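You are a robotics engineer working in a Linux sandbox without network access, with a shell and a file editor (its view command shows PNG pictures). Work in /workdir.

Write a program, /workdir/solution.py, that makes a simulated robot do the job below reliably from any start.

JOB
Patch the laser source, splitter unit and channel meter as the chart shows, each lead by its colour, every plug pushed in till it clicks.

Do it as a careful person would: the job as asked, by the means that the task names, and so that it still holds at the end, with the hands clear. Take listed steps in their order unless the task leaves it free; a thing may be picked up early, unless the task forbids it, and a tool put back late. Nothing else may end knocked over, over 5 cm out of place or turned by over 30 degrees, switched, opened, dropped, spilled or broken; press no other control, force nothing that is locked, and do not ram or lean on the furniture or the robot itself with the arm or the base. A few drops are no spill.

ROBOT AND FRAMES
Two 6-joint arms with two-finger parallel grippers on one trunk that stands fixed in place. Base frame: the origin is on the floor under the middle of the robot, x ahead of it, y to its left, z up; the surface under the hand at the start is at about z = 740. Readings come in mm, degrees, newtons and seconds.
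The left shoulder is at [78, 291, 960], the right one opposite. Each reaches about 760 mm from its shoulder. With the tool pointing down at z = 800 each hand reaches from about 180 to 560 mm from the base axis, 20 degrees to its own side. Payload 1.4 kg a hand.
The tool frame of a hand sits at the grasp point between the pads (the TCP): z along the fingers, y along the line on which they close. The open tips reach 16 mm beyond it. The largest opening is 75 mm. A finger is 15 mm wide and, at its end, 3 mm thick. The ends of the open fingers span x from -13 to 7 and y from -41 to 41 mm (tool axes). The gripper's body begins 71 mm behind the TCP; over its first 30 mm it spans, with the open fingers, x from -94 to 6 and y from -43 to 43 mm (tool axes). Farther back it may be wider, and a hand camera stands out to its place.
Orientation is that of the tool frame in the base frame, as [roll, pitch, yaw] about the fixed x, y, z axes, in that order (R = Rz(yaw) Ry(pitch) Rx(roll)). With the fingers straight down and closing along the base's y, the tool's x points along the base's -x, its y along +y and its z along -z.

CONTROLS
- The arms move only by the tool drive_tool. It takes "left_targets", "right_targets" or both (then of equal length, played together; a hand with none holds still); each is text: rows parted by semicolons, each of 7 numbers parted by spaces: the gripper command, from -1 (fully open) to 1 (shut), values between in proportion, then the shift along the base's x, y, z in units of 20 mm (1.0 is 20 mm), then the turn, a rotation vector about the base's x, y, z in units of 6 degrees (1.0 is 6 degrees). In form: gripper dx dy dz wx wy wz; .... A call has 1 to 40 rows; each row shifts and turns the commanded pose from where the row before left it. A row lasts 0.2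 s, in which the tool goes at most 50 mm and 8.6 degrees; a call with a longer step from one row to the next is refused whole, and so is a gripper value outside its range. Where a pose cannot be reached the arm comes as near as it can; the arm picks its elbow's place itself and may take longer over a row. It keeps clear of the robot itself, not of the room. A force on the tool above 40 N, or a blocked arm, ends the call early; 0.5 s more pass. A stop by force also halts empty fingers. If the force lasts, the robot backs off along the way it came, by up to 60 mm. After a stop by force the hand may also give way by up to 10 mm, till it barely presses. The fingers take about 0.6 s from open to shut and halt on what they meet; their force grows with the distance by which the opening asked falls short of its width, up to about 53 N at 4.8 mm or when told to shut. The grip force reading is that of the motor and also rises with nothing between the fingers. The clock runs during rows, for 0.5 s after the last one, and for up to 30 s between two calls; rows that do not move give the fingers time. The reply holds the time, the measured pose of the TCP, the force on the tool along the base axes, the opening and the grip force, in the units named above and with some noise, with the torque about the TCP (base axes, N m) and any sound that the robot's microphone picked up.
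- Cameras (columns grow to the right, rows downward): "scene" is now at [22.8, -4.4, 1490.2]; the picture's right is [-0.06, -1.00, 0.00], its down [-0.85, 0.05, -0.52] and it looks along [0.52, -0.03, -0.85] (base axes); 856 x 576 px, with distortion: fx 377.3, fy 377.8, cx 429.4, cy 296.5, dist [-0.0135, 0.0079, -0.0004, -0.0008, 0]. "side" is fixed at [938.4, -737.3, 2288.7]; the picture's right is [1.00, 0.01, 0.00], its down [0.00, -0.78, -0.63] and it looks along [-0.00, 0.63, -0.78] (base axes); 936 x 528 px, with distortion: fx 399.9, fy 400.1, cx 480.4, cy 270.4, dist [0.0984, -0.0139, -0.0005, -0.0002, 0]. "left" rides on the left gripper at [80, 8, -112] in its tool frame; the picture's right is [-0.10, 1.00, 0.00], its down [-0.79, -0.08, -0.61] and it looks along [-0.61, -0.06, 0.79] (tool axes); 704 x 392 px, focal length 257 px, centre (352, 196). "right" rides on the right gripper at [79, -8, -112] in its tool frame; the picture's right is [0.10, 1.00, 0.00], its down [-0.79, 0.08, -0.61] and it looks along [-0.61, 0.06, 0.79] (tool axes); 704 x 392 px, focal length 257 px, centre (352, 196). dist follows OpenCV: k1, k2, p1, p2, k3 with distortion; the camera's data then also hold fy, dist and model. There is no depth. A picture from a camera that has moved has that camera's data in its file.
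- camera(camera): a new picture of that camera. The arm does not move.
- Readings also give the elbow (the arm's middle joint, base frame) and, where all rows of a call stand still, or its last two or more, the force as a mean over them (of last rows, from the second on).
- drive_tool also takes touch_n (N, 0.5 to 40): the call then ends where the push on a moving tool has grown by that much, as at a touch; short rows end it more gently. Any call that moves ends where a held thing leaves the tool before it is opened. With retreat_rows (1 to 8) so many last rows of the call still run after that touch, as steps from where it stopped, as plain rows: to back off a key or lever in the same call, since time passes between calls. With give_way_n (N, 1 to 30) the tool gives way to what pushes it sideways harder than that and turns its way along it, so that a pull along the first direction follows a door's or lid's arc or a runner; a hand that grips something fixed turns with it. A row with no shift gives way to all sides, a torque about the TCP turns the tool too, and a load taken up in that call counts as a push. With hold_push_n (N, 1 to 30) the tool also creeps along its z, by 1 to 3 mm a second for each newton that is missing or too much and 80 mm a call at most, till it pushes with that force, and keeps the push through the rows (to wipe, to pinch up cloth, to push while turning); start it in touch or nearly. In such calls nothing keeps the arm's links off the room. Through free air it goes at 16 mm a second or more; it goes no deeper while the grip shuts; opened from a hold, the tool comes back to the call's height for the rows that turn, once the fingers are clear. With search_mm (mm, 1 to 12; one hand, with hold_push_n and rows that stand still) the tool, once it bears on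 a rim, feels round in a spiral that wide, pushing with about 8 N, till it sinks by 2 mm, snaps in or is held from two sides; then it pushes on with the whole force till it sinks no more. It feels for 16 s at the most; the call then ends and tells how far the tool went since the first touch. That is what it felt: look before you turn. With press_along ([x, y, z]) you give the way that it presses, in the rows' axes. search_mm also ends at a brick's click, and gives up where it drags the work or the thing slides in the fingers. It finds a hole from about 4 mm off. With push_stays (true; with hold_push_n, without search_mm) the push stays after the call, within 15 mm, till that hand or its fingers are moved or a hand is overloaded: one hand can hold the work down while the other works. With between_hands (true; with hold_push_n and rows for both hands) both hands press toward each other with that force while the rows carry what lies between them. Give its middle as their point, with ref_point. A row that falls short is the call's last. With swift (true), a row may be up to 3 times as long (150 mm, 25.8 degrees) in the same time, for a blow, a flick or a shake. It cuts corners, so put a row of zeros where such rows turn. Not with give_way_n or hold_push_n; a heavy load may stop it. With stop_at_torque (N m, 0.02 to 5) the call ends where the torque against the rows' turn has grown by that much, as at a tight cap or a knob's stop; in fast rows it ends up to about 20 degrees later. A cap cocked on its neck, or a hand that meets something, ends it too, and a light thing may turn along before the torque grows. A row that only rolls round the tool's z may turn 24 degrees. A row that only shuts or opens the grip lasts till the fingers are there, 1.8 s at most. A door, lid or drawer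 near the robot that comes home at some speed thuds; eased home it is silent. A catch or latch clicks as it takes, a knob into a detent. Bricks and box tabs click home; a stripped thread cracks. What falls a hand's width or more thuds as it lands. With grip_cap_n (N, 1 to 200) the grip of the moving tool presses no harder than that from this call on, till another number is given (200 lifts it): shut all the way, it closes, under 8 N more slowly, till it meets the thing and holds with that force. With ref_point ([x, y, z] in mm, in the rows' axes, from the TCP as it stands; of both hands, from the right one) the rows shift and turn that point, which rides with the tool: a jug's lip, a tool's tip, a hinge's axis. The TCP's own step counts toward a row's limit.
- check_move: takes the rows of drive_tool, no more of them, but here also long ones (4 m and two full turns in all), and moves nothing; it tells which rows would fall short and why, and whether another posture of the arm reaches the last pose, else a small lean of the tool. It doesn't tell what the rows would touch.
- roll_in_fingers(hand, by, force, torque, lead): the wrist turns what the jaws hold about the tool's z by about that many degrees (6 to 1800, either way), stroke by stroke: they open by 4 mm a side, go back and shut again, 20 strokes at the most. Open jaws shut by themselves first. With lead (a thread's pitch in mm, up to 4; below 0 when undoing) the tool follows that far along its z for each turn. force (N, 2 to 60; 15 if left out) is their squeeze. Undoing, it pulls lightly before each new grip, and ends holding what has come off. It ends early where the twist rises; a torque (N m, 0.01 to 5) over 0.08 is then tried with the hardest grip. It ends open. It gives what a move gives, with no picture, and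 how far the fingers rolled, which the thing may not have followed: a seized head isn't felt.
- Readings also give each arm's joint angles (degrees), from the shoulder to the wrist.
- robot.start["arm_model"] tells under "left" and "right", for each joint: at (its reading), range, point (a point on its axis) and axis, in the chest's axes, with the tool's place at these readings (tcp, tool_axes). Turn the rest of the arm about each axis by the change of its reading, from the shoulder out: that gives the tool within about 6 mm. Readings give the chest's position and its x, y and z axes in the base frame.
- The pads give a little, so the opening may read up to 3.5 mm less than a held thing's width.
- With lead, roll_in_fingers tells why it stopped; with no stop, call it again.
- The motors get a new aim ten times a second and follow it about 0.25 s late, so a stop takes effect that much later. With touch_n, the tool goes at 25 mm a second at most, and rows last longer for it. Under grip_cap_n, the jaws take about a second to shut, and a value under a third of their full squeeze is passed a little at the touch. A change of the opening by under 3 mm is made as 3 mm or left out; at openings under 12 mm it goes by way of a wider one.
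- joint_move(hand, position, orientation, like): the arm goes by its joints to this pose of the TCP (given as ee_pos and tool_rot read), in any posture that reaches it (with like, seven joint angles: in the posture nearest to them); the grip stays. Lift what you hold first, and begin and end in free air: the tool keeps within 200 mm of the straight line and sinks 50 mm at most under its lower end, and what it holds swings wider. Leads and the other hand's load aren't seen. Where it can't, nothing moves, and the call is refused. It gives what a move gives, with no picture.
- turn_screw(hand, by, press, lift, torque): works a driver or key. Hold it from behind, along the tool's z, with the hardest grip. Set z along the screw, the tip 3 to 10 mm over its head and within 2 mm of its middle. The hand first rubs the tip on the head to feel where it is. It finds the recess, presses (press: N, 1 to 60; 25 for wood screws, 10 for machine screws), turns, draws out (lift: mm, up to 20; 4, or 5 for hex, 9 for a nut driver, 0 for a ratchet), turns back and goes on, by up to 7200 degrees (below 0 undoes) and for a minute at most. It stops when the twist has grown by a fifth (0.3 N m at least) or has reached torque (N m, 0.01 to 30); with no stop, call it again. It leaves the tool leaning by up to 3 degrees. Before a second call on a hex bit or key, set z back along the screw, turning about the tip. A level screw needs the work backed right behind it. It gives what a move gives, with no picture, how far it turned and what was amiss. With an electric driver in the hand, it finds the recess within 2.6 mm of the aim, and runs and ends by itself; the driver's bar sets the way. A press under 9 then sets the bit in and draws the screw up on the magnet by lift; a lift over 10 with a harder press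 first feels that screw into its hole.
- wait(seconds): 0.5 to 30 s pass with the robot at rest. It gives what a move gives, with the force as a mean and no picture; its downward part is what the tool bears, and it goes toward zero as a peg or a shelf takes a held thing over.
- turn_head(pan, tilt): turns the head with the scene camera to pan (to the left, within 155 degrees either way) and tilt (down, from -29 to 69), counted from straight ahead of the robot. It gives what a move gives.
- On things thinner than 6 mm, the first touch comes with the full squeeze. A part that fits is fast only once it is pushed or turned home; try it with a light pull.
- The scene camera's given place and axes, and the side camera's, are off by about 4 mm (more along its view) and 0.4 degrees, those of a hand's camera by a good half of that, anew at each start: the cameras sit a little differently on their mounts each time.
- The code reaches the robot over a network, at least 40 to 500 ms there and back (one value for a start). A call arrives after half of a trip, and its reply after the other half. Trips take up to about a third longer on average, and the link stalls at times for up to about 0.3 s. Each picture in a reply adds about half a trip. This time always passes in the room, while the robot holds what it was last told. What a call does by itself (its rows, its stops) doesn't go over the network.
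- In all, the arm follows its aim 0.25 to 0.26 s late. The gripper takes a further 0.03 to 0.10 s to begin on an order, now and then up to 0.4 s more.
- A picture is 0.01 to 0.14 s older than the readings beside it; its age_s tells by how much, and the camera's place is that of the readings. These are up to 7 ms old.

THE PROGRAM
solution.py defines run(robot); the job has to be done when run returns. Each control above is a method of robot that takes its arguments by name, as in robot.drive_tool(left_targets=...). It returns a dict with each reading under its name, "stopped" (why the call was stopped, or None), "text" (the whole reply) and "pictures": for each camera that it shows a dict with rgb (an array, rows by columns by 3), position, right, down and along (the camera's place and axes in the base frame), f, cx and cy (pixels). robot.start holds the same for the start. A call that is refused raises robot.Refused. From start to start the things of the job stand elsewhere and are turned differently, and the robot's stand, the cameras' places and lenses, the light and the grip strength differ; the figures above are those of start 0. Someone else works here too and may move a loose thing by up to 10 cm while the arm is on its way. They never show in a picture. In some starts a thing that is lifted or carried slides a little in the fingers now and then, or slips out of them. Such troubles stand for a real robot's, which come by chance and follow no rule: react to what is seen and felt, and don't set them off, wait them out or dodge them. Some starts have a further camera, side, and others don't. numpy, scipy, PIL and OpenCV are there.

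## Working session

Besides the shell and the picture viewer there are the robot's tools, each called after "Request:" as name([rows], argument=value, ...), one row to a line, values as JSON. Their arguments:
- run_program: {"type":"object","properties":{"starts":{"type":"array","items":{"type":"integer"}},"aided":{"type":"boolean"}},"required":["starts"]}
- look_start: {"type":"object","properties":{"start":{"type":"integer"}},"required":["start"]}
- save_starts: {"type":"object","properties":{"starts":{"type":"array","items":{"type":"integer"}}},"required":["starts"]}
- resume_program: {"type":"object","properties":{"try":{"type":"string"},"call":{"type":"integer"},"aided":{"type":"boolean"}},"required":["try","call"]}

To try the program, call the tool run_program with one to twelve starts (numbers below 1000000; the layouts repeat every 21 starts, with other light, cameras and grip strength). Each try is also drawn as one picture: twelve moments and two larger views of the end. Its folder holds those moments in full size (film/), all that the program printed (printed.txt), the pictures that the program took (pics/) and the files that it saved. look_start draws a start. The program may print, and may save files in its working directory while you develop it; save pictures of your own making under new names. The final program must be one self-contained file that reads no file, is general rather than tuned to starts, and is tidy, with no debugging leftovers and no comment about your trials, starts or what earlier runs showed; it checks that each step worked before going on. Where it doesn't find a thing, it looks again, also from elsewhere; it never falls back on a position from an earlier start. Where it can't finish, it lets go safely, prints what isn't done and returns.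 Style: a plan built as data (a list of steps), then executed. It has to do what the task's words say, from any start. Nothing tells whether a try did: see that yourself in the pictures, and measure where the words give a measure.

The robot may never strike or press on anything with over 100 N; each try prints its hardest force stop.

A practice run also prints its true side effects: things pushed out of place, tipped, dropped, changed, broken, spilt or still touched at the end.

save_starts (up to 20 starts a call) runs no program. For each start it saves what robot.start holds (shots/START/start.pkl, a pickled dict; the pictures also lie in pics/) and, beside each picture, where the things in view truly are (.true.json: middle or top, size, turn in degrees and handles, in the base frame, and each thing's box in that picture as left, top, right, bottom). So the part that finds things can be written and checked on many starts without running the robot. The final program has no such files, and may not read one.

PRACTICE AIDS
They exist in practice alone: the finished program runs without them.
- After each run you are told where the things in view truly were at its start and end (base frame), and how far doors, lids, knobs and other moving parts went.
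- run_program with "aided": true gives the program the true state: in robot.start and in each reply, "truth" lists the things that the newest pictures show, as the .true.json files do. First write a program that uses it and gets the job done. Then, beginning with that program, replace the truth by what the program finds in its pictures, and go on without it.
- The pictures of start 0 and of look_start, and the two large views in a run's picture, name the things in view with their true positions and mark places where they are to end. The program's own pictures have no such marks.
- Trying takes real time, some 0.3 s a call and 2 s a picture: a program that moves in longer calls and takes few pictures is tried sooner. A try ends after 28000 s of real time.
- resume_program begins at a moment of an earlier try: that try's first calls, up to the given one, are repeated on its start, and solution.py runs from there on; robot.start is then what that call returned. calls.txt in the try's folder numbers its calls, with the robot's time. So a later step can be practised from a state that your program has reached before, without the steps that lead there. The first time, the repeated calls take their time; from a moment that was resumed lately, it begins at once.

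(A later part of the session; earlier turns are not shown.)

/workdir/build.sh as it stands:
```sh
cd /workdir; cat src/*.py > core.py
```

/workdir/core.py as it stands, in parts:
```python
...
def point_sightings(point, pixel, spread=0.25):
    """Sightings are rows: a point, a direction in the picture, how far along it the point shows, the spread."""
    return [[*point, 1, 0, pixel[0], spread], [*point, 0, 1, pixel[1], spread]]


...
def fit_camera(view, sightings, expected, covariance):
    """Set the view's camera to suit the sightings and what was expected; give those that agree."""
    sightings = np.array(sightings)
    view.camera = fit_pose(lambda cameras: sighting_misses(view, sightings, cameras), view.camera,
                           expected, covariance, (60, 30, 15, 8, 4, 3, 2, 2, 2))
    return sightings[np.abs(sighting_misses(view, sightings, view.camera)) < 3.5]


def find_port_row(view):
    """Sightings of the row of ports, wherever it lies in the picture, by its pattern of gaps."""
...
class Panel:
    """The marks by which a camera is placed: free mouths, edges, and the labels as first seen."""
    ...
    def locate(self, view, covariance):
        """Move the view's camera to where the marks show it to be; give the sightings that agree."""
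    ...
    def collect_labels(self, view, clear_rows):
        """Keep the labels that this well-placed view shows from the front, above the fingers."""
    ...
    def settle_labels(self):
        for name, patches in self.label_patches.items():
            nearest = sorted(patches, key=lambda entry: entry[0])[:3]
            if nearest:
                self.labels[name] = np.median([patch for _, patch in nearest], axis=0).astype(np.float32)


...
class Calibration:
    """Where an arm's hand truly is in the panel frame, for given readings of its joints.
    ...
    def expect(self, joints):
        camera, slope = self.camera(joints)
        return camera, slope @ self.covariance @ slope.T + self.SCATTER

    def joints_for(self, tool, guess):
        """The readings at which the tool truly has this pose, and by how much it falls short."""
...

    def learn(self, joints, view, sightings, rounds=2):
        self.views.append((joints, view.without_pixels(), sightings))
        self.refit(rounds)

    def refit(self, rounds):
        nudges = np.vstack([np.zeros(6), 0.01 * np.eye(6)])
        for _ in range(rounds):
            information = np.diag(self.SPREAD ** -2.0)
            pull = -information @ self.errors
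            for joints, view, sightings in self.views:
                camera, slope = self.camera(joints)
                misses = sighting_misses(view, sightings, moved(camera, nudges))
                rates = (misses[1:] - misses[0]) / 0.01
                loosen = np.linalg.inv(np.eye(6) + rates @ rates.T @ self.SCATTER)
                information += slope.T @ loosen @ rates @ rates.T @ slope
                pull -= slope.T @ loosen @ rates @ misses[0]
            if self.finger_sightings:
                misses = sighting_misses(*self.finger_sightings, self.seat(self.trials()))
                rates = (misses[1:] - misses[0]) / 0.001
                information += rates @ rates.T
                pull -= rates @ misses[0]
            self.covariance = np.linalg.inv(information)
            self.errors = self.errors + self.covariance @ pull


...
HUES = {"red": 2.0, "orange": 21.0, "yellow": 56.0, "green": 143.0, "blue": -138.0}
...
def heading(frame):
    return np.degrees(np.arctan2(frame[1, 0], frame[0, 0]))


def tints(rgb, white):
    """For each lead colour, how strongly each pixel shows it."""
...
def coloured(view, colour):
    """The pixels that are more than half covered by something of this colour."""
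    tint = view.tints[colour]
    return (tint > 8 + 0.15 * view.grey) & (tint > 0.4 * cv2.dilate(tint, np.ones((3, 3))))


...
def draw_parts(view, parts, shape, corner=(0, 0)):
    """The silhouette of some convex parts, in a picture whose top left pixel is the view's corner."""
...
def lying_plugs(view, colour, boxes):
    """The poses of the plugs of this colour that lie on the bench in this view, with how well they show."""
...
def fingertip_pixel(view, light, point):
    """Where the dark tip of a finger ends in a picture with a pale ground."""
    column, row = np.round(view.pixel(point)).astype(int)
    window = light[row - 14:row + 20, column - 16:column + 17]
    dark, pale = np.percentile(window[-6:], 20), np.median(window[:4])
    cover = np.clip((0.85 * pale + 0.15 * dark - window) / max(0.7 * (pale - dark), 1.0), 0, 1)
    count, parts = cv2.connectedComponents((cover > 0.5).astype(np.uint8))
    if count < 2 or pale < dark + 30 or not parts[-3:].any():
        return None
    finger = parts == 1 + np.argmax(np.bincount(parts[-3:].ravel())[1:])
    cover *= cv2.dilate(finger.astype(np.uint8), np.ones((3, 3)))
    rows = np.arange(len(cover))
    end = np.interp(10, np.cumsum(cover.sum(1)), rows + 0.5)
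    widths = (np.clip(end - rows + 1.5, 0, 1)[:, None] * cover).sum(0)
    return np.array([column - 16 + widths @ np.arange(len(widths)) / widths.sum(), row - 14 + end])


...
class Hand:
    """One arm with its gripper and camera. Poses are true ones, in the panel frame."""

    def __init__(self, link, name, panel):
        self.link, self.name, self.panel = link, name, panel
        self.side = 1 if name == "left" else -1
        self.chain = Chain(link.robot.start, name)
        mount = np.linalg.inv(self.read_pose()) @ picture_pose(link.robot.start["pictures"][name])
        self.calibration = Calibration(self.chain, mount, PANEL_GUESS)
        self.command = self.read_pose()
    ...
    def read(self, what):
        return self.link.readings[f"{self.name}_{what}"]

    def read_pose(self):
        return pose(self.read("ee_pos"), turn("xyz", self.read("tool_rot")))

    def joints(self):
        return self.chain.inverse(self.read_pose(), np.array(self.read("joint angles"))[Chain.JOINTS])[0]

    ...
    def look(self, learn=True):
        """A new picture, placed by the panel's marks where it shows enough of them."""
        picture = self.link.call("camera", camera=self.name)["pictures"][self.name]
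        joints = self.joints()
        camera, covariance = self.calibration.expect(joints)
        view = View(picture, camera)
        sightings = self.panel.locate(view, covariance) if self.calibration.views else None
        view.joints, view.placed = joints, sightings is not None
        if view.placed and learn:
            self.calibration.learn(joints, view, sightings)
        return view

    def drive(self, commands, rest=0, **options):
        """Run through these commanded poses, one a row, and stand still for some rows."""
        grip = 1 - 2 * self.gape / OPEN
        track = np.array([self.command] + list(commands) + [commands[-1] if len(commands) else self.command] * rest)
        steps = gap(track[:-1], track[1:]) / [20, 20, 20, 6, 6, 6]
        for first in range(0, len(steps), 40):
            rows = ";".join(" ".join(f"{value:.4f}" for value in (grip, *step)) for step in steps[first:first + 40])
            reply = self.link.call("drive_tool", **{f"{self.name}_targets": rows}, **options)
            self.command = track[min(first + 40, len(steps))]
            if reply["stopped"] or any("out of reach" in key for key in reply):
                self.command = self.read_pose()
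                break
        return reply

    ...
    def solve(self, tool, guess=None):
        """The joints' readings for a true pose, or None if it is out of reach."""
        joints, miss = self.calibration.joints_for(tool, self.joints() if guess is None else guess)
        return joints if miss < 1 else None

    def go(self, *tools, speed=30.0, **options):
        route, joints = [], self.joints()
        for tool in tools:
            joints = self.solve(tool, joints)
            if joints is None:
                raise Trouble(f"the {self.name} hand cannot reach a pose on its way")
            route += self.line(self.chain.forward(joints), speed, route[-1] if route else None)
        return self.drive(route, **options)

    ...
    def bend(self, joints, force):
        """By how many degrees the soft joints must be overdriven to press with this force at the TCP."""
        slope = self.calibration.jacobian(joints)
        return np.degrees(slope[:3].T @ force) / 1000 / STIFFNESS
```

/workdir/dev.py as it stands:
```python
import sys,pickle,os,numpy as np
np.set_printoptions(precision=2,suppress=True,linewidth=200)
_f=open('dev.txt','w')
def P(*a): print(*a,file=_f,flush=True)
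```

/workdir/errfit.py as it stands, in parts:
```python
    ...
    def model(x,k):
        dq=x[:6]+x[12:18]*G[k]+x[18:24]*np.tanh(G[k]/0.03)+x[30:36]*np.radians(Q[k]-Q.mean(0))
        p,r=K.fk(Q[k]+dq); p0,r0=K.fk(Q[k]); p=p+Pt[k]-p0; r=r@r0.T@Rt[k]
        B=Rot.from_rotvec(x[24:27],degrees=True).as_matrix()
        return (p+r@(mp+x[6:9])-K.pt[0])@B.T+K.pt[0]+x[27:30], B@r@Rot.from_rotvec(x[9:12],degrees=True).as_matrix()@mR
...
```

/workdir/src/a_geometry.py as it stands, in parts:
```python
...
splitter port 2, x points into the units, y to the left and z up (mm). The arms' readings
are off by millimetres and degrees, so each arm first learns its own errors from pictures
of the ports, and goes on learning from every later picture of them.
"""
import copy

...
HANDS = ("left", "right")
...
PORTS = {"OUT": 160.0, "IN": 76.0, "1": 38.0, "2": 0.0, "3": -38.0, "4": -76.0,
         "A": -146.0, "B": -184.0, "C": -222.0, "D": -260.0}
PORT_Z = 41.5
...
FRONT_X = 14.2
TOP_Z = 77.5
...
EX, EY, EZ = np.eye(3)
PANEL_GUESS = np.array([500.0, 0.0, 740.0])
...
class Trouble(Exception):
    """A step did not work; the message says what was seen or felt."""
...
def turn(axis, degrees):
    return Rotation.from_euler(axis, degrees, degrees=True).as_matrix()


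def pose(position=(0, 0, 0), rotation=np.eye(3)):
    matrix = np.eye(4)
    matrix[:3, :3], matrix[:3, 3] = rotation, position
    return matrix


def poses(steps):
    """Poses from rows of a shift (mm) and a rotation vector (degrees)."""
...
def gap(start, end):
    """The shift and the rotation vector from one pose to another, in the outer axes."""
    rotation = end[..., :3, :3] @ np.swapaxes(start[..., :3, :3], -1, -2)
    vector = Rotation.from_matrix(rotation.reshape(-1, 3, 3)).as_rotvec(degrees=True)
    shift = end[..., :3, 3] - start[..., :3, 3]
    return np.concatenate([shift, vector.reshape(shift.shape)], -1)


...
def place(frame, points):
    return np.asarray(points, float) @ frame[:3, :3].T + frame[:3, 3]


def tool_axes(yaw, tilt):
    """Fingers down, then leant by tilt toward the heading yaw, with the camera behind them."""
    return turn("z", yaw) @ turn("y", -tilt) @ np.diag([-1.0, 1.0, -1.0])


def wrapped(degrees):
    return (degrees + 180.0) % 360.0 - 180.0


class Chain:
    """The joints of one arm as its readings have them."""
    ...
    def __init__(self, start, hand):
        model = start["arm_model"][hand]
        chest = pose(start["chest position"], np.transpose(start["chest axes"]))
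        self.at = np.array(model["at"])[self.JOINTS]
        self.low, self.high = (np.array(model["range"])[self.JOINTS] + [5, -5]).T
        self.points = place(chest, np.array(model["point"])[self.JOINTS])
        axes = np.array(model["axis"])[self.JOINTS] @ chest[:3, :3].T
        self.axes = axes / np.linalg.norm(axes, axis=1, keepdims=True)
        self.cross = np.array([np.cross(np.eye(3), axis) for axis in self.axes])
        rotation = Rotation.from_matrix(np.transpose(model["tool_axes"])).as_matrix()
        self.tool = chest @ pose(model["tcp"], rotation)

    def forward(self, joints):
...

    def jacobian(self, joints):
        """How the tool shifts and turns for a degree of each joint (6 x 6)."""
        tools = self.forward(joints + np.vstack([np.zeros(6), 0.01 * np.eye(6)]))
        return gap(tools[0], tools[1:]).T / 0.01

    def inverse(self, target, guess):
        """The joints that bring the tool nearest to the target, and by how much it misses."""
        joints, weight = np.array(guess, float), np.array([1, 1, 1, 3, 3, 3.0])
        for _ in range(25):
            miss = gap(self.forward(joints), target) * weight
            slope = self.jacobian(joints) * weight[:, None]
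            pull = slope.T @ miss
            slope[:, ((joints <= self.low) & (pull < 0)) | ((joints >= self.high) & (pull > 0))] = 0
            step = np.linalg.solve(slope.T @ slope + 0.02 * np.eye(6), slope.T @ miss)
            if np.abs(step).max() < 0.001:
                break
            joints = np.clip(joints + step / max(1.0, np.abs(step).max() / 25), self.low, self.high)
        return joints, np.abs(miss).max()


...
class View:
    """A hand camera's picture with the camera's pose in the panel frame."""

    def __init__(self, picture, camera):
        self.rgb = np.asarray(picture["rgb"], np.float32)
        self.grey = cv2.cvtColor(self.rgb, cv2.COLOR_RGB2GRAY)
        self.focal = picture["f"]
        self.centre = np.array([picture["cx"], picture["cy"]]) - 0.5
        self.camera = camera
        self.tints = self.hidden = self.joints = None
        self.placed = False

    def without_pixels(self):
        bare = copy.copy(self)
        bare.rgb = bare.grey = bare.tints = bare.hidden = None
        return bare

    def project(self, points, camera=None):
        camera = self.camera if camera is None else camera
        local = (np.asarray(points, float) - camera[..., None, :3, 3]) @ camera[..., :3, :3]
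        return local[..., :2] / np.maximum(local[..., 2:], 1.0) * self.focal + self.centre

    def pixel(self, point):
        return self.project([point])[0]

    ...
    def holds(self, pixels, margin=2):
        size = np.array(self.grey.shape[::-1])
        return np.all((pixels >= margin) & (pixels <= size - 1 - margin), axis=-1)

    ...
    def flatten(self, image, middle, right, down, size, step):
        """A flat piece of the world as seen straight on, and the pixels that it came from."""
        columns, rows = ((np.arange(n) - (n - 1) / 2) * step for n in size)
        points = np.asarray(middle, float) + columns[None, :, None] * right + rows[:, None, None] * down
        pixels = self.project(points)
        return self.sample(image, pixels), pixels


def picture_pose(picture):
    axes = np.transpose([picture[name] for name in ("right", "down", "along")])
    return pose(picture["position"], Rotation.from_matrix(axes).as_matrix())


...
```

View /workdir/v/a.png

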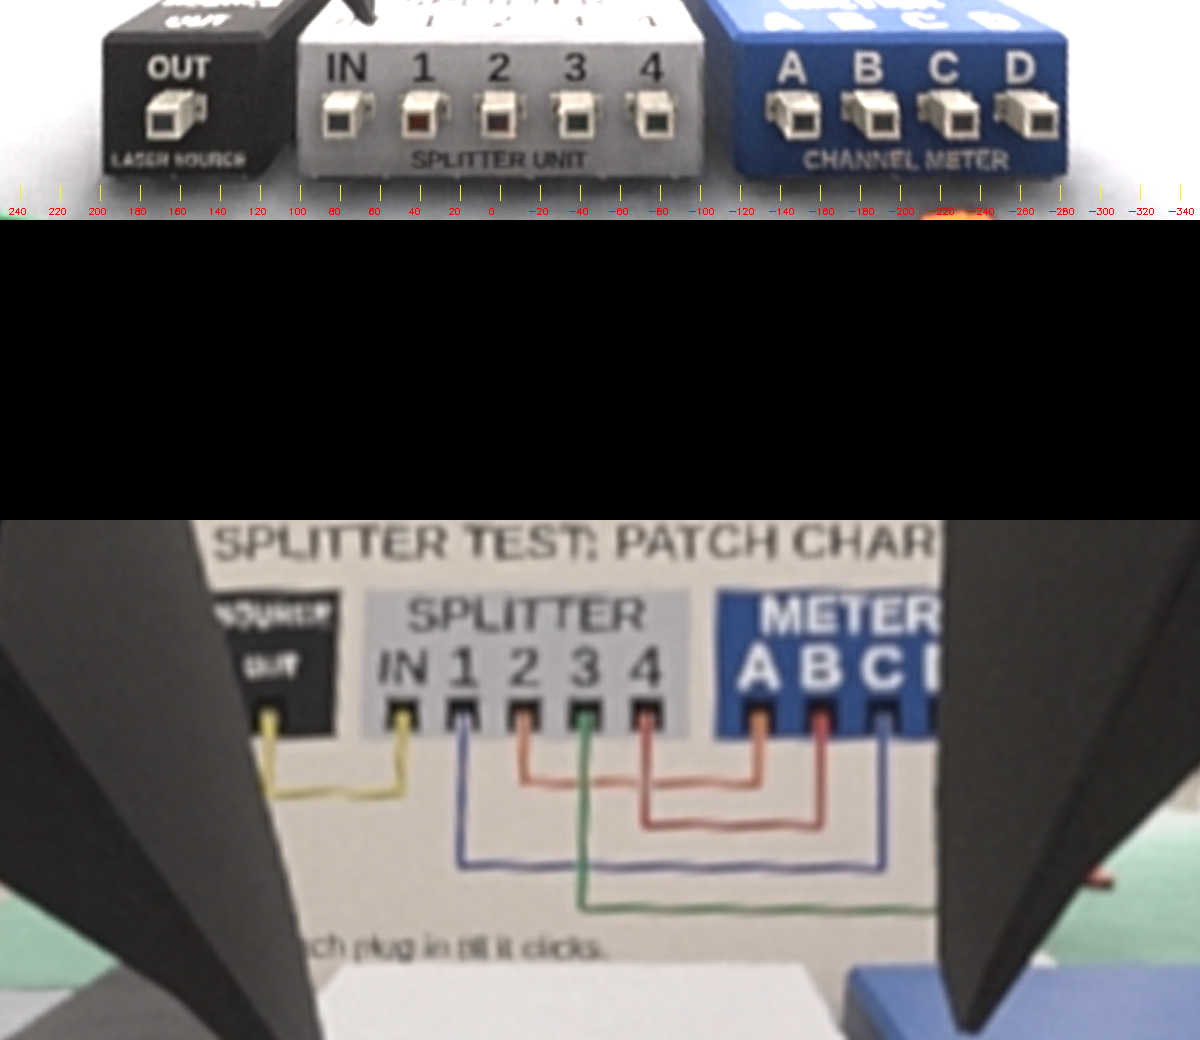

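```bash
cd /workdir; cat > src/c_hand.py <<'E'


# ---------------------------------------------------------------- a hand

FINGERTIP = np.array([4.6, 39.4, 15.0])
OPEN = 75.0
SHUT = 0.0
CLEAR_ROWS = 150
STIFFNESS = np.radians([80.0, 80.0, 80.0, 10.0, 10.0, 10.0])  # N m for a degree of each joint
UNITS = [[(FRONT_X, -285, -50), (212, 200, TOP_Z)]] + [[(0, y - 12, -50), (20, y + 12, PORT_Z + 8)] for y in PORTS.values()]


def corners(xs, ys, zs):
    return np.array([(x, y, z) for x in xs for y in ys for z in zs], float)


def finger_parts(gape):
    """The two fingers and the rack that carries them, as convex parts in the tool frame."""
    finger = np.vstack([corners((-10, 6), (gape / 2, gape / 2 + 3), (16,)),
                        corners((-42, 6), (gape / 2, gape / 2 + 27), (-55,))])
    return [finger, finger * [1, -1, 1], corners((-100, 6), (-45, 45), (-55, -82))]


def hand_points(gape):
    """Points all over the hand, its wrist and its camera, in the tool frame."""
    parts = finger_parts(gape) + [corners((-74, -16), (-29, 29), (-82, -200)),
                                  corners((-16, 72), (-12, 12), (-119, -128)),
                                  corners((72, 100), (-30, 30), (-105, -135))]
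    shares = np.linspace(0, 1, 7)[:, None, None, None]
    return np.unique(np.vstack([(part[:, None] * shares + part * (1 - shares)).reshape(-1, 3)
                                for part in parts]).round(), axis=0)


def fingertip_pixel(view, light, point):
    """Where the dark tip of a finger ends in a picture with a pale ground."""
    column, row = np.round(view.pixel(point)).astype(int)
    window = light[row - 14:row + 20, column - 16:column + 17]
    dark, pale = np.percentile(window[-6:], 20), np.median(window[:4])
    cover = np.clip((0.85 * pale + 0.15 * dark - window) / max(0.7 * (pale - dark), 1.0), 0, 1)
    count, parts = cv2.connectedComponents((cover > 0.5).astype(np.uint8))
    if count < 2 or pale < dark + 30 or not parts[-3:].any():
        return None
    finger = parts == 1 + np.argmax(np.bincount(parts[-3:].ravel())[1:])
    cover *= cv2.dilate(finger.astype(np.uint8), np.ones((3, 3)))
    rows = np.arange(len(cover))
    end = np.interp(10, np.cumsum(cover.sum(1)), rows + 0.5)
    widths = (np.clip(end - rows + 1.5, 0, 1)[:, None] * cover).sum(0)
    return np.array([column - 16 + widths @ np.arange(len(widths)) / widths.sum(), row - 14 + end])


class Link:
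    """The robot, with its newest readings and the clicks heard so far."""

    def __init__(self, robot):
        self.robot = robot
        self.readings = dict(robot.start)
        self.clicks = 0

    def call(self, control, **arguments):
        try:
            reply = getattr(self.robot, control)(**arguments)
        except self.robot.Refused as refusal:
            raise Trouble(f"{control} was refused ({refusal})") from refusal
        self.readings.update(reply)
        self.clicks += any(line.startswith("heard") and ("snap" in line or "click" in line)
                           for line in reply.get("text", "").splitlines())
        return reply


class Hand:
    """One arm with its gripper and camera. Poses are true ones, in the panel frame."""

    def __init__(self, link, name, panel):
        self.link, self.name, self.panel = link, name, panel
        self.side = 1 if name == "left" else -1
        self.chain = Chain(link.robot.start, name)
        self.mount = np.linalg.inv(self.read_pose()) @ picture_pose(link.robot.start["pictures"][name])
        self.calibration = Calibration(self.chain, self.mount, PANEL_GUESS)
        self.aim = self.joints()
        self.trim = np.eye(4)
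        self.gape = OPEN
        self.white = None

    def read(self, what):
        return self.link.readings[f"{self.name}_{what}"]

    def read_pose(self):
        return pose(self.read("ee_pos"), turn("xyz", self.read("tool_rot")))

    def joints(self):
        return self.chain.inverse(self.read_pose(), np.array(self.read("joint angles"))[Chain.JOINTS], 0)[0]

    def tool(self):
        """The tool's pose by the readings, trimmed by the last picture taken near here."""
        return self.trim @ self.calibration.tool(self.joints())

    def look(self, loaded=False):
        """A new picture, placed by the panel's marks where it shows enough of them."""
        picture = self.link.call("camera", camera=self.name)["pictures"][self.name]
        joints = self.joints()
        camera, covariance = self.calibration.expect(joints)
        view = View(picture, camera, joints)
        sightings = self.panel.locate(view, covariance * (16 if loaded else 1)) if self.calibration.views else None
        view.placed = sightings is not None
        if view.placed and not loaded:
            self.calibration.learn(view, sightings)
            self.trim = view.camera @ np.linalg.inv(self.calibration.camera(joints)[0])
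        elif not view.placed:
            view.camera = self.trim @ camera
        view.tool = view.camera @ np.linalg.inv(self.calibration.seat())
        if self.white is not None:
            view.tints = tints(view.rgb, self.white)
            parts = [place(view.tool, part) for part in finger_parts(self.read("opening"))]
            view.hidden = cv2.dilate(draw_parts(view, parts, view.grey.shape), np.ones((9, 9))) > 0
        return view

    def solve(self, tool):
        """The joints' readings for a true pose, or None if it is out of reach."""
        way = tool[:3, 3] - self.calibration.shoulder_place()
        swing = -self.side * np.degrees(np.arctan2(way[1], way[0]))
        roll = wrapped(swing + self.side * np.degrees(np.arctan2(-tool[0, 1], tool[1, 1])))
        guess = np.clip([swing, 30, 100, 45, 90, roll], self.chain.low, self.chain.high)
        joints, miss = self.calibration.joints_for(tool, guess)
        return joints if miss < 1 else None

    def drive(self, route, speed=30.0, rest=0, **options):
        """Command these joints one after another, at so many mm a row, then stand still for some rows."""
        track = [self.aim]
        for joints in route:
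            step = gap(*self.chain.forward(np.array([track[-1], joints])))
            count = int(max(np.linalg.norm(step[:3]) / speed, np.linalg.norm(step[3:]) / 7.0)) + 1
            track += list(np.linspace(track[-1], joints, count + 1)[1:])
        track += track[-1:] * rest
        tools = self.chain.forward(np.array(track))
        steps = gap(tools[:-1], tools[1:]) / [20, 20, 20, 6, 6, 6]
        for first in range(0, len(steps), 40):
            rows = ";".join(" ".join(f"{value:.4f}" for value in (1 - 2 * self.gape / OPEN, *step))
                            for step in steps[first:first + 40])
            reply = self.link.call("drive_tool", **{f"{self.name}_targets": rows}, **options)
            self.aim = track[min(first + 40, len(steps))]
            short = [f"{key}: {text}" for key, text in reply.items() if "out of reach" in key]
            if reply["stopped"] or short:
                self.aim = self.joints()
                raise Trouble(f"the {self.name} arm stopped: {reply['stopped'] or short[0]}")

    def straight(self, start, end, speed):
        """Joints from start to end that keep the TCP on a straight line."""
        first, last = self.chain.forward(np.array([start, end]))[:, :3, 3]
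        count = int(np.linalg.norm(last - first) / (0.9 * speed)) + 1
        route = np.linspace(start, end, count + 1)[1:]
        spots = np.linspace(first, last, count + 1)[1:]
        return [self.chain.inverse(pose(spot, self.chain.forward(joints)[:3, :3]), joints)[0]
                for joints, spot in zip(route, spots)]

    def go(self, *tools, speed=35.0):
        """Along straight lines through these poses."""
        route = [self.aim]
        for tool in tools:
            joints = self.solve(tool)
            if joints is None:
                raise Trouble(f"the {self.name} hand cannot reach a pose on its way")
            route += self.straight(route[-1], joints, speed)
        self.trim = np.eye(4)
        self.drive(route[1:], speed)

    def rise(self, height, speed=25.0):
        """Straight up to this height, or as near to that as the arm gets."""
        tool = self.chain.forward(self.aim)
        tool[2, 3] += max(height - self.tool()[2, 3], 0)
        if self.tool()[2, 3] < height - 5:
            self.drive(self.straight(self.aim, self.chain.inverse(tool, self.aim)[0], speed), speed)

    def joint_step(self, step):
        """The change of the joints that shifts and turns the tool by this small step."""
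        return np.linalg.solve(self.calibration.jacobian(self.joints()), step)

    def nudge(self, step, speed=3.0):
        self.drive([self.aim + self.joint_step(step)], speed)

    def bend(self, force):
        """By how many degrees the soft joints must be overdriven to press with this force at the TCP."""
        return np.degrees(self.calibration.jacobian(self.joints())[:3].T @ force) / 1000 / STIFFNESS

    def set_gape(self, gape):
        self.gape = gape
        self.drive([], rest=4)

    def park(self):
        """Up, then back to the arm's own side."""
        self.rise(150)
        home = pose((230, self.side * 390, 990), tool_axes(0, 0))
        joints = self.chain.inverse(home, [-25, 0, 100, 80, 90, -25])[0]
        if np.abs(joints - self.aim).max() > 2:
            self.trim = np.eye(4)
            self.drive(self.straight(self.aim, joints, 40.0), 40.0)

    def pose_to_see(self, camera, target, row=90):
        """The tool's pose that puts the camera here and the target on this row of its picture."""
        way = np.subtract(target, camera)
        seat = self.calibration.seat()
        ray = seat[:3, :3] @ [0, (row - 196) / 257, 1]
        tilt = np.degrees(np.arctan2(np.hypot(*way[:2]), -way[2]) - np.arctan2(-ray[0], ray[2]))
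        axes = tool_axes(np.degrees(np.arctan2(way[1], way[0])), tilt)
        return pose(camera - axes @ seat[:3, 3], axes)
E
python3 - <<'E'
p='/workdir/src/a_geometry.py'; s=open(p).read()
s=s.replace('''        self.low, self.high = (np.array(model["range"])[self.JOINTS] + [5, -5]).T
''','''        self.low, self.high = np.array(model["range"])[self.JOINTS].T
''')
s=s.replace('''    def inverse(self, target, guess):
        """The joints that bring the tool nearest to the target, and by how much it misses."""
        joints, weight = np.array(guess, float), np.array([1, 1, 1, 3, 3, 3.0])
''','''    def inverse(self, target, guess, margin=6):
        """The joints, clear of their stops, that bring the tool nearest to the target, and by how much it misses."""
        joints, weight = np.array(guess, float), np.array([1, 1, 1, 3, 3, 3.0])
        low, high = self.low + margin, self.high - margin
''').replace('(joints <= self.low)','(joints <= low)').replace('(joints >= self.high)','(joints >= high)').replace('/ 25), self.low, self.high)','/ 25), low, high)')
s=s.replace('def __init__(self, picture, camera):','def __init__(self, picture, camera, joints=None):').replace('''        self.camera = camera
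        self.tints = self.hidden = self.joints = None
''','''        self.camera, self.joints = camera, joints
        self.tool = self.tints = self.hidden = None
''')
open(p,'w').write(s)
p='/workdir/src/b_panel.py'; s=open(p).read()
s=s.replace('''    def learn(self, joints, view, sightings, rounds=2):
        self.views.append((joints, view.without_pixels(), sightings))
''','''    def learn(self, view, sightings, rounds=1):
        self.views.append((view.without_pixels(), sightings))
''').replace('''            for joints, view, sightings in self.views:
                camera, slope = self.camera(joints)
''','''            for view, sightings in self.views:
                camera, slope = self.camera(view.joints)
''').replace('''    def jacobian(self, joints):
        tools = np.array''','''    def shoulder_place(self):
        return (self.shoulder @ poses(self.errors[:6]))[:3, 3]

    def jacobian(self, joints):
        tools = np.array''')
open(p,'w').write(s)
E
cat > src/d_bench.py <<'E'


# ---------------------------------------------------------------- learning an arm's errors

# Places of the TCP (y toward the arm's own side, from the middle of its stretch), yaw and tilt.
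CALIBRATION_POSES = [((-130, 70, 140), 0, 38), ((-90, 140, 110), 0, 35), ((-70, 60, 75), 0, 35),
                     ((-90, 0, 110), 0, 35), ((-150, 60, 110), -40, 25), ((-150, 10, 110), 40, 25),
                     ((-200, 50, 130), 0, 20)]


def find_panel(hand, guess):
    """Look along the bench until the row of ports shows, and take a first fix from it."""
    for x, y, z in ((-160, 60, 170), (-160, 180, 170), (-160, -60, 170), (-120, 120, 150), (-200, 0, 200)):
        hand.calibration = Calibration(hand.chain, hand.mount, guess)
        tool = pose((x, hand.side * y - 0.5 * guess[1], z), tool_axes(0, 38))
        if hand.solve(tool) is None:
            continue
        hand.go(tool)
        view = hand.look()
        sightings = find_port_row(view)
        if sightings:
            kept = fit_camera(view, sightings, *hand.calibration.expect(view.joints))
            if len(kept) >= 14:
                hand.calibration.learn(view, kept, rounds=4)
                return
    raise Trouble(f"the {hand.name} camera does not find the row of ports")


def learn_fingertips(hand, views):
    """Tie the camera's seat to the open fingers, whose tips show in all its pictures."""
    lights = [view.rgb.max(2) for view in views]
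    lights += [np.max(lights, axis=0)] * 3
    view = views[0].without_pixels()
    view.camera = hand.calibration.seat()
    sightings = []
    for point in (FINGERTIP, FINGERTIP * [1, -1, 1]):
        pixels = [pixel for pixel in (fingertip_pixel(view, light, point) for light in lights) if pixel is not None]
        if not pixels:
            raise Trouble(f"the {hand.name} camera does not show the fingertips")
        sightings += point_sightings(point, np.median(pixels, axis=0), 0.7)
    hand.calibration.finger_sightings = (view, np.array(sightings))
    hand.calibration.refit(2)


def calibrate(hand, guess):
    """Learn an arm's errors, its camera's colour cast and the look of the labels."""
    find_panel(hand, guess)
    middle = np.clip(hand.calibration.shoulder_place()[1] - hand.side * 270, -220, 100)
    views = []
    for (x, y, z), yaw, tilt in CALIBRATION_POSES:
        tool = pose((x, middle + hand.side * y, z), tool_axes(hand.side * yaw, tilt))
        if hand.solve(tool) is not None:
            hand.go(tool)
            views.append(hand.look())
            hand.calibration.refit(1)
    views = [view for view in views if view.placed]
    if len(views) < 4:
        raise Trouble(f"the {hand.name} camera shows the ports from too few places")
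    learn_fingertips(hand, views)
    for view in views:
        view.camera, covariance = hand.calibration.expect(view.joints)
        if hand.panel.locate(view, covariance) is not None:
            hand.panel.collect_labels(view, CLEAR_ROWS)
    bench = np.vstack([view.rgb[10:60, 200:500].reshape(-1, 3) for view in views])
    hand.white = np.median(bench, axis=0)


# ---------------------------------------------------------------- the chart

def read_chart(view):
    """The colour of each port, from the ten lines that leave the chart's row of ports."""
    face, pixels = view.flatten(view.rgb, (340, -50, 140), -EY, -turn("y", 25) @ EZ, (640, 220), 1.0)
    face = cv2.blur(face, (1, 5))
    paper = cv2.medianBlur(np.clip(face, 1, 255).astype(np.uint8), 15).astype(np.float32) + 1
    stripes = tints(100 * face / paper, np.ones(3))
    strongest = np.max(list(stripes.values()), axis=0) * view.holds(pixels)
    peaks = (strongest > 14) & (strongest == cv2.dilate(strongest, np.ones((1, 15))))
    names = np.array(list(stripes))[np.argmax(list(stripes.values()), axis=0)]
    readings = Counter()
    for row_names, row_peaks in zip(names, peaks):
        columns = np.nonzero(row_peaks)[0]
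        for first in range(len(columns) - len(PORTS) + 1):
            lines = columns[first:first + len(PORTS)]
            gaps = np.diff(lines) / np.median(np.diff(lines))
            spaced = np.all(gaps[[0, 5]] > 1.4) and np.all(np.abs(np.delete(gaps, [0, 5]) - 1) < 0.25)
            if spaced and set(Counter(row_names[lines]).values()) == {2}:
                readings[tuple(map(str, row_names[lines]))] += 1
    for colours, votes in readings.most_common(1):
        if votes >= 4 and votes > 0.7 * sum(readings.values()):
            return dict(zip(PORTS, colours))
    return None


# ---------------------------------------------------------------- the bench

class Bench:
    """What lies on the bench, as last seen: the loose plugs, and a map of the leads' colours."""
    CORNER = np.array([-400.0, -700.0])
    SHAPE = (520, 1400)
    UNSEEN, BARE = -1, 0

    def __init__(self, panel):
        self.panel = panel
        self.loose = {colour: [] for colour in HUES}
        self.map = np.full(self.SHAPE, self.UNSEEN, np.int8)
        cells = np.moveaxis(np.indices(self.SHAPE), 0, -1) + self.CORNER
        self.points = np.dstack([cells, np.full(self.SHAPE, 2.0)])

    def boxes(self):
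        """What stands up from the bench: the units, their ports and the plugs in them."""
        return UNITS + [[(-48, PORTS[name] - 6, -50), (0, PORTS[name] + 6, PORT_Z + 5)] for name in self.panel.filled]

    def update(self, view):
        """Take in the leads that this view shows, and give the plugs that it shows."""
        pixels = view.project(self.points).astype(np.float32)
        marks = np.zeros(view.grey.shape, np.int16)
        for number, colour in enumerate(HUES, 1):
            marks[coloured(view, colour)] = number
        marks[view.hidden] = self.UNSEEN
        seen = cv2.remap(marks, pixels[..., 0], pixels[..., 1], cv2.INTER_NEAREST, borderValue=self.UNSEEN)
        near = np.linalg.norm(self.points - view.camera[:3, 3], axis=-1) < min(480, 3 * view.camera[2, 3])
        fresh = near & (seen != self.UNSEEN)
        self.map[fresh] = seen[fresh]
        return {colour: [plug for plug, _ in lying_plugs(view, colour, self.boxes())] for colour in HUES}

    def marks_at(self, points):
        cells = np.clip(np.round(points[..., :2] - self.CORNER).astype(int), 0, np.array(self.SHAPE) - 1)
        return self.map[cells[..., 0], cells[..., 1]]
E
sed -i 's/^import copy$/import copy\nfrom collections import Counter/' src/a_geometry.py; sh build.sh
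cat > exp_common.py <<'E'
import sys; sys.path.insert(0,'/workdir')
from core import *
from dev import P
import pickle
def save(link,*objs,name='state.pkl'):
    r=link.robot; link.robot=None; rd=link.readings; link.readings={k:v for k,v in rd.items() if k!='pictures'}
    pickle.dump((link,)+objs,open(name,'wb')); link.robot=r; link.readings=rd
def load(robot,name):
    o=pickle.load(open(name,'rb')); o[0].robot=robot; o[0].readings.update(robot.start); return o
def things(r):
    t=r.get('truth',[]); return t.get('things',[]) if isinstance(t,dict) else t
def slim(v):
    w=v.without_pixels(); w.rgb=v.rgb.astype(np.uint8); w.hidden=v.hidden; return w
E
cat > solution.py <<'E'
import sys; sys.path.insert(0,'/workdir')
from exp_common import *
def run(robot):
    link=Link(robot); panel=Panel(); L,R=[Hand(link,n,panel) for n in HANDS]; V=[]; TT=[]
    R.park(); calibrate(L,PANEL_GUESS); O=L.chain.points[0]-L.calibration.shoulder_place(); P(O,L.calibration.errors,len(L.calibration.views))
    L.go(L.pose_to_see(np.array([-40,-40,260.]),(340,-50,150),105)); v=L.look(); V.append(slim(v)); P(read_chart(v))
    bench=Bench(panel)
    for h,y in((L,290),(R,-150)):
        if h is R: L.park(); calibrate(R,O); P(R.calibration.errors,len(R.calibration.views))
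        for x in (420,280):
            h.go(pose(np.array([x,y,910])-O,tool_axes(0,0))); v=h.look(); V.append(slim(v)); TT+=things(link.readings)
            P({c:[(*p[:2,3].round().tolist(),round(heading(p))) for p in ps] for c,ps in bench.update(v).items()})
    panel.settle_labels(); P(list(panel.labels)); R.park()
    save(link,L,R,V,TT,O,bench.map)
E
```

```text
(no output)
```

Request:
run_program(starts=[0,4], aided=true)

```text
start 0: the program ran to its end; ended at 50 s after 45 calls; force stops 0; side effects: none; picture: runs/018_start0/film.png
truly, at the start (base frame, mm): red test lead middle [316.0, -101.0, 742.0]; red test plug middle [286.0, 126.0, 745.0], turned 7.0 degrees; red test plug middle [345.0, -327.0, 745.0], turned -173.0 degrees; yellow test lead middle [359.0, 3.0, 742.0]; yellow test plug middle [360.0, 231.0, 745.0], turned -1.0 degrees; yellow test plug middle [350.0, -225.0, 745.0], turned 179.0 degrees; blue test lead middle [351.0, 94.0, 743.0]; blue test plug middle [324.0, 320.0, 745.0], turned 7.0 degrees; blue test plug middle [381.0, -130.0, 745.0], turned -180.0 degrees; green test lead middle [462.0, 110.0, 742.0]; green test plug middle [499.0, 335.0, 745.0], turned -9.0 degrees; green test plug middle [425.0, -115.0, 745.0], turned 176.0 degrees; orange test lead middle [435.0, 103.0, 743.0]; orange test plug middle [386.0, 327.0, 745.0], turned 12.0 degrees; orange test plug middle [482.0, -121.0, 745.0], turned -170.0 degrees
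truly, at the end (base frame, mm): red test lead middle [316.0, -101.0, 742.0]; red test plug middle [286.0, 126.0, 745.0], turned 7.0 degrees; red test plug middle [345.0, -327.0, 745.0], turned -173.0 degrees; yellow test lead middle [359.0, 3.0, 742.0]; yellow test plug middle [360.0, 231.0, 745.0], turned -1.0 degrees; yellow test plug middle [350.0, -225.0, 745.0], turned 179.0 degrees; blue test lead middle [351.0, 94.0, 743.0]; blue test plug middle [324.0, 320.0, 745.0], turned 7.0 degrees; blue test plug middle [381.0, -130.0, 745.0], turned -180.0 degrees; green test lead middle [462.0, 110.0, 742.0]; green test plug middle [499.0, 335.0, 745.0], turned -9.0 degrees; green test plug middle [425.0, -115.0, 745.0], turned 176.0 degrees; orange test lead middle [435.0, 103.0, 743.0]; orange test plug middle [386.0, 327.0, 745.0], turned 12.0 degrees; orange test plug middle [482.0, -121.0, 745.0], turned -170.0 degrees; splice deck middle [360.0, -690.0, 746.0], turned -93.0 degrees

start 4: the program ran to its end; ended at 56 s after 45 calls; force stops 0; side effects: none; picture: runs/018_start4/film.png
truly, at the start (base frame, mm): red test lead middle [327.0, 4.0, 742.0]; red test plug middle [271.0, 225.0, 745.0], turned 14.0 degrees; red test plug middle [383.0, -218.0, 745.0], turned -166.0 degrees; yellow test lead middle [270.0, 170.0, 742.0]; yellow test plug middle [294.0, 397.0, 745.0], turned -6.0 degrees; yellow test plug middle [245.0, -58.0, 745.0], turned 174.0 degrees; blue test lead middle [438.0, 34.0, 743.0]; blue test plug middle [423.0, 261.0, 745.0], turned 1.0 degrees; blue test plug middle [449.0, -193.0, 745.0], turned -177.0 degrees; green test lead middle [444.0, 249.0, 742.0]; green test plug middle [463.0, 476.0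, 745.0], turned -4.0 degrees; green test plug middle [427.0, 22.0, 745.0], turned 178.0 degrees; orange test lead middle [389.0, 166.0, 742.0]; orange test plug middle [368.0, 393.0, 745.0], turned 5.0 degrees; orange test plug middle [410.0, -62.0, 745.0], turned -175.0 degrees
truly, at the end (base frame, mm): red test lead middle [327.0, 4.0, 742.0]; red test plug middle [271.0, 225.0, 745.0], turned 14.0 degrees; red test plug middle [383.0, -218.0, 745.0], turned -166.0 degrees; yellow test lead middle [270.0, 170.0, 742.0]; yellow test plug middle [294.0, 397.0, 745.0], turned -6.0 degrees; yellow test plug middle [245.0, -58.0, 745.0], turned 174.0 degrees; blue test lead middle [438.0, 34.0, 743.0]; blue test plug middle [423.0, 261.0, 745.0], turned 1.0 degrees; blue test plug middle [449.0, -193.0, 745.0], turned -177.0 degrees; green test lead middle [444.0, 249.0, 742.0]; green test plug middle [463.0, 476.0, 745.0], turned -4.0 degrees; green test plug middle [427.0, 22.0, 745.0], turned 178.0 degrees; orange test lead middle [389.0, 166.0, 742.0]; orange test plug middle [368.0, 393.0, 745.0], turned 5.0 degrees; orange test plug middle [410.0, -62.0, 745.0], turned -175.0 degrees; splice deck middle [310.0, -590.0, 746.0], turned -93.0 degrees
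```

```bash
cd /workdir; cat runs/018_start*/dev.txt
```

```text
[524.4   72.23 737.77] [-24.4  -72.23   2.23   0.14  -0.51   0.66  -0.02   0.07   0.45  -4.65  -1.27   4.76   0.    -0.01  -0.    -0.    -0.02   0.    -3.39  -1.05   3.76   0.14  -0.2   -0.01] 8
{'OUT': 'yellow', 'IN': 'yellow', '1': 'blue', '2': 'orange', '3': 'green', '4': 'red', 'A': 'orange', 'B': 'red', 'C': 'blue', 'D': 'green'}
{'red': [], 'orange': [(-124.0, 278.0, 102)], 'yellow': [(-145.0, 181.0, 89)], 'green': [(-2.0, 286.0, 82)], 'blue': []}
{'red': [(-222.0, 75.0, 98)], 'orange': [(-125.0, 278.0, 102)], 'yellow': [(-145.0, 182.0, 89)], 'green': [(-2.0, 285.0, 81)], 'blue': [(-184.0, 272.0, 97)]}
[15.7  -5.48 -1.39 -0.14 -0.83 -0.22 -0.01  0.24  0.8  -1.71 -1.44 -0.54  0.   -0.01 -0.02 -0.04  0.01  0.   -0.89 -1.55 -0.26  0.07  0.01 -0.02] 8
{'red': [(-157.0, -428.0, -83)], 'orange': [(-18.0, -222.0, -80)], 'yellow': [(-156.0, -326.0, -91)], 'green': [(-82.0, -216.0, -94)], 'blue': [(-124.0, -231.0, -90)]}
{'red': [(-223.0, 77.0, 97), (-156.0, -428.0, -81)], 'orange': [(-19.0, -222.0, -79)], 'yellow': [(-156.0, -326.0, -91), (-145.0, 182.0, 86)], 'green': [(-84.0, -216.0, -96)], 'blue': [(-125.0, -231.0, -91)]}
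[]
[436.88 173.29 742.89] [  63.12 -173.29   -2.89    0.18   -0.9    -0.28    0.01    0.52    0.24    4.44    0.14    2.38    0.     -0.01   -0.02   -0.06   -0.01   -0.     -0.86    2.03    1.39    0.21   -0.09    0.06] 8
{'OUT': 'yellow', 'IN': 'yellow', '1': 'blue', '2': 'orange', '3': 'green', '4': 'red', 'A': 'orange', 'B': 'red', 'C': 'blue', 'D': 'green'}
{'red': [], 'orange': [], 'yellow': [], 'green': [(8.0, 328.0, 85), (-28.0, -182.0, -91)], 'blue': [(-32.0, 113.0, 91)]}
{'red': [(-191.0, 74.0, 105)], 'orange': [(-91.0, 245.0, 96), (-42.0, -263.0, -83)], 'yellow': [(-159.0, 249.0, 84)], 'green': [(-29.0, -180.0, -92), (9.0, 328.0, 85)], 'blue': [(-33.0, 113.0, 92)]}
[-10.43  -3.46  -0.45  -0.31  -0.52  -0.18  -0.01  -0.46   0.31   1.84  -1.1    2.3    0.    -0.01  -0.02  -0.07  -0.02   0.     0.17   2.82   0.03   0.08   0.09  -0.01] 8
{'red': [(-67.0, -419.0, -76)], 'orange': [(-43.0, -262.0, -85)], 'yellow': [], 'green': [(-28.0, -176.0, -92)], 'blue': [(-6.0, -394.0, -87)]}
{'red': [(-66.0, -419.0, -75)], 'orange': [], 'yellow': [(-214.0, -258.0, -96)], 'green': [(-29.0, -181.0, -93)], 'blue': [(-6.0, -395.0, -88)]}
['OUT']
```

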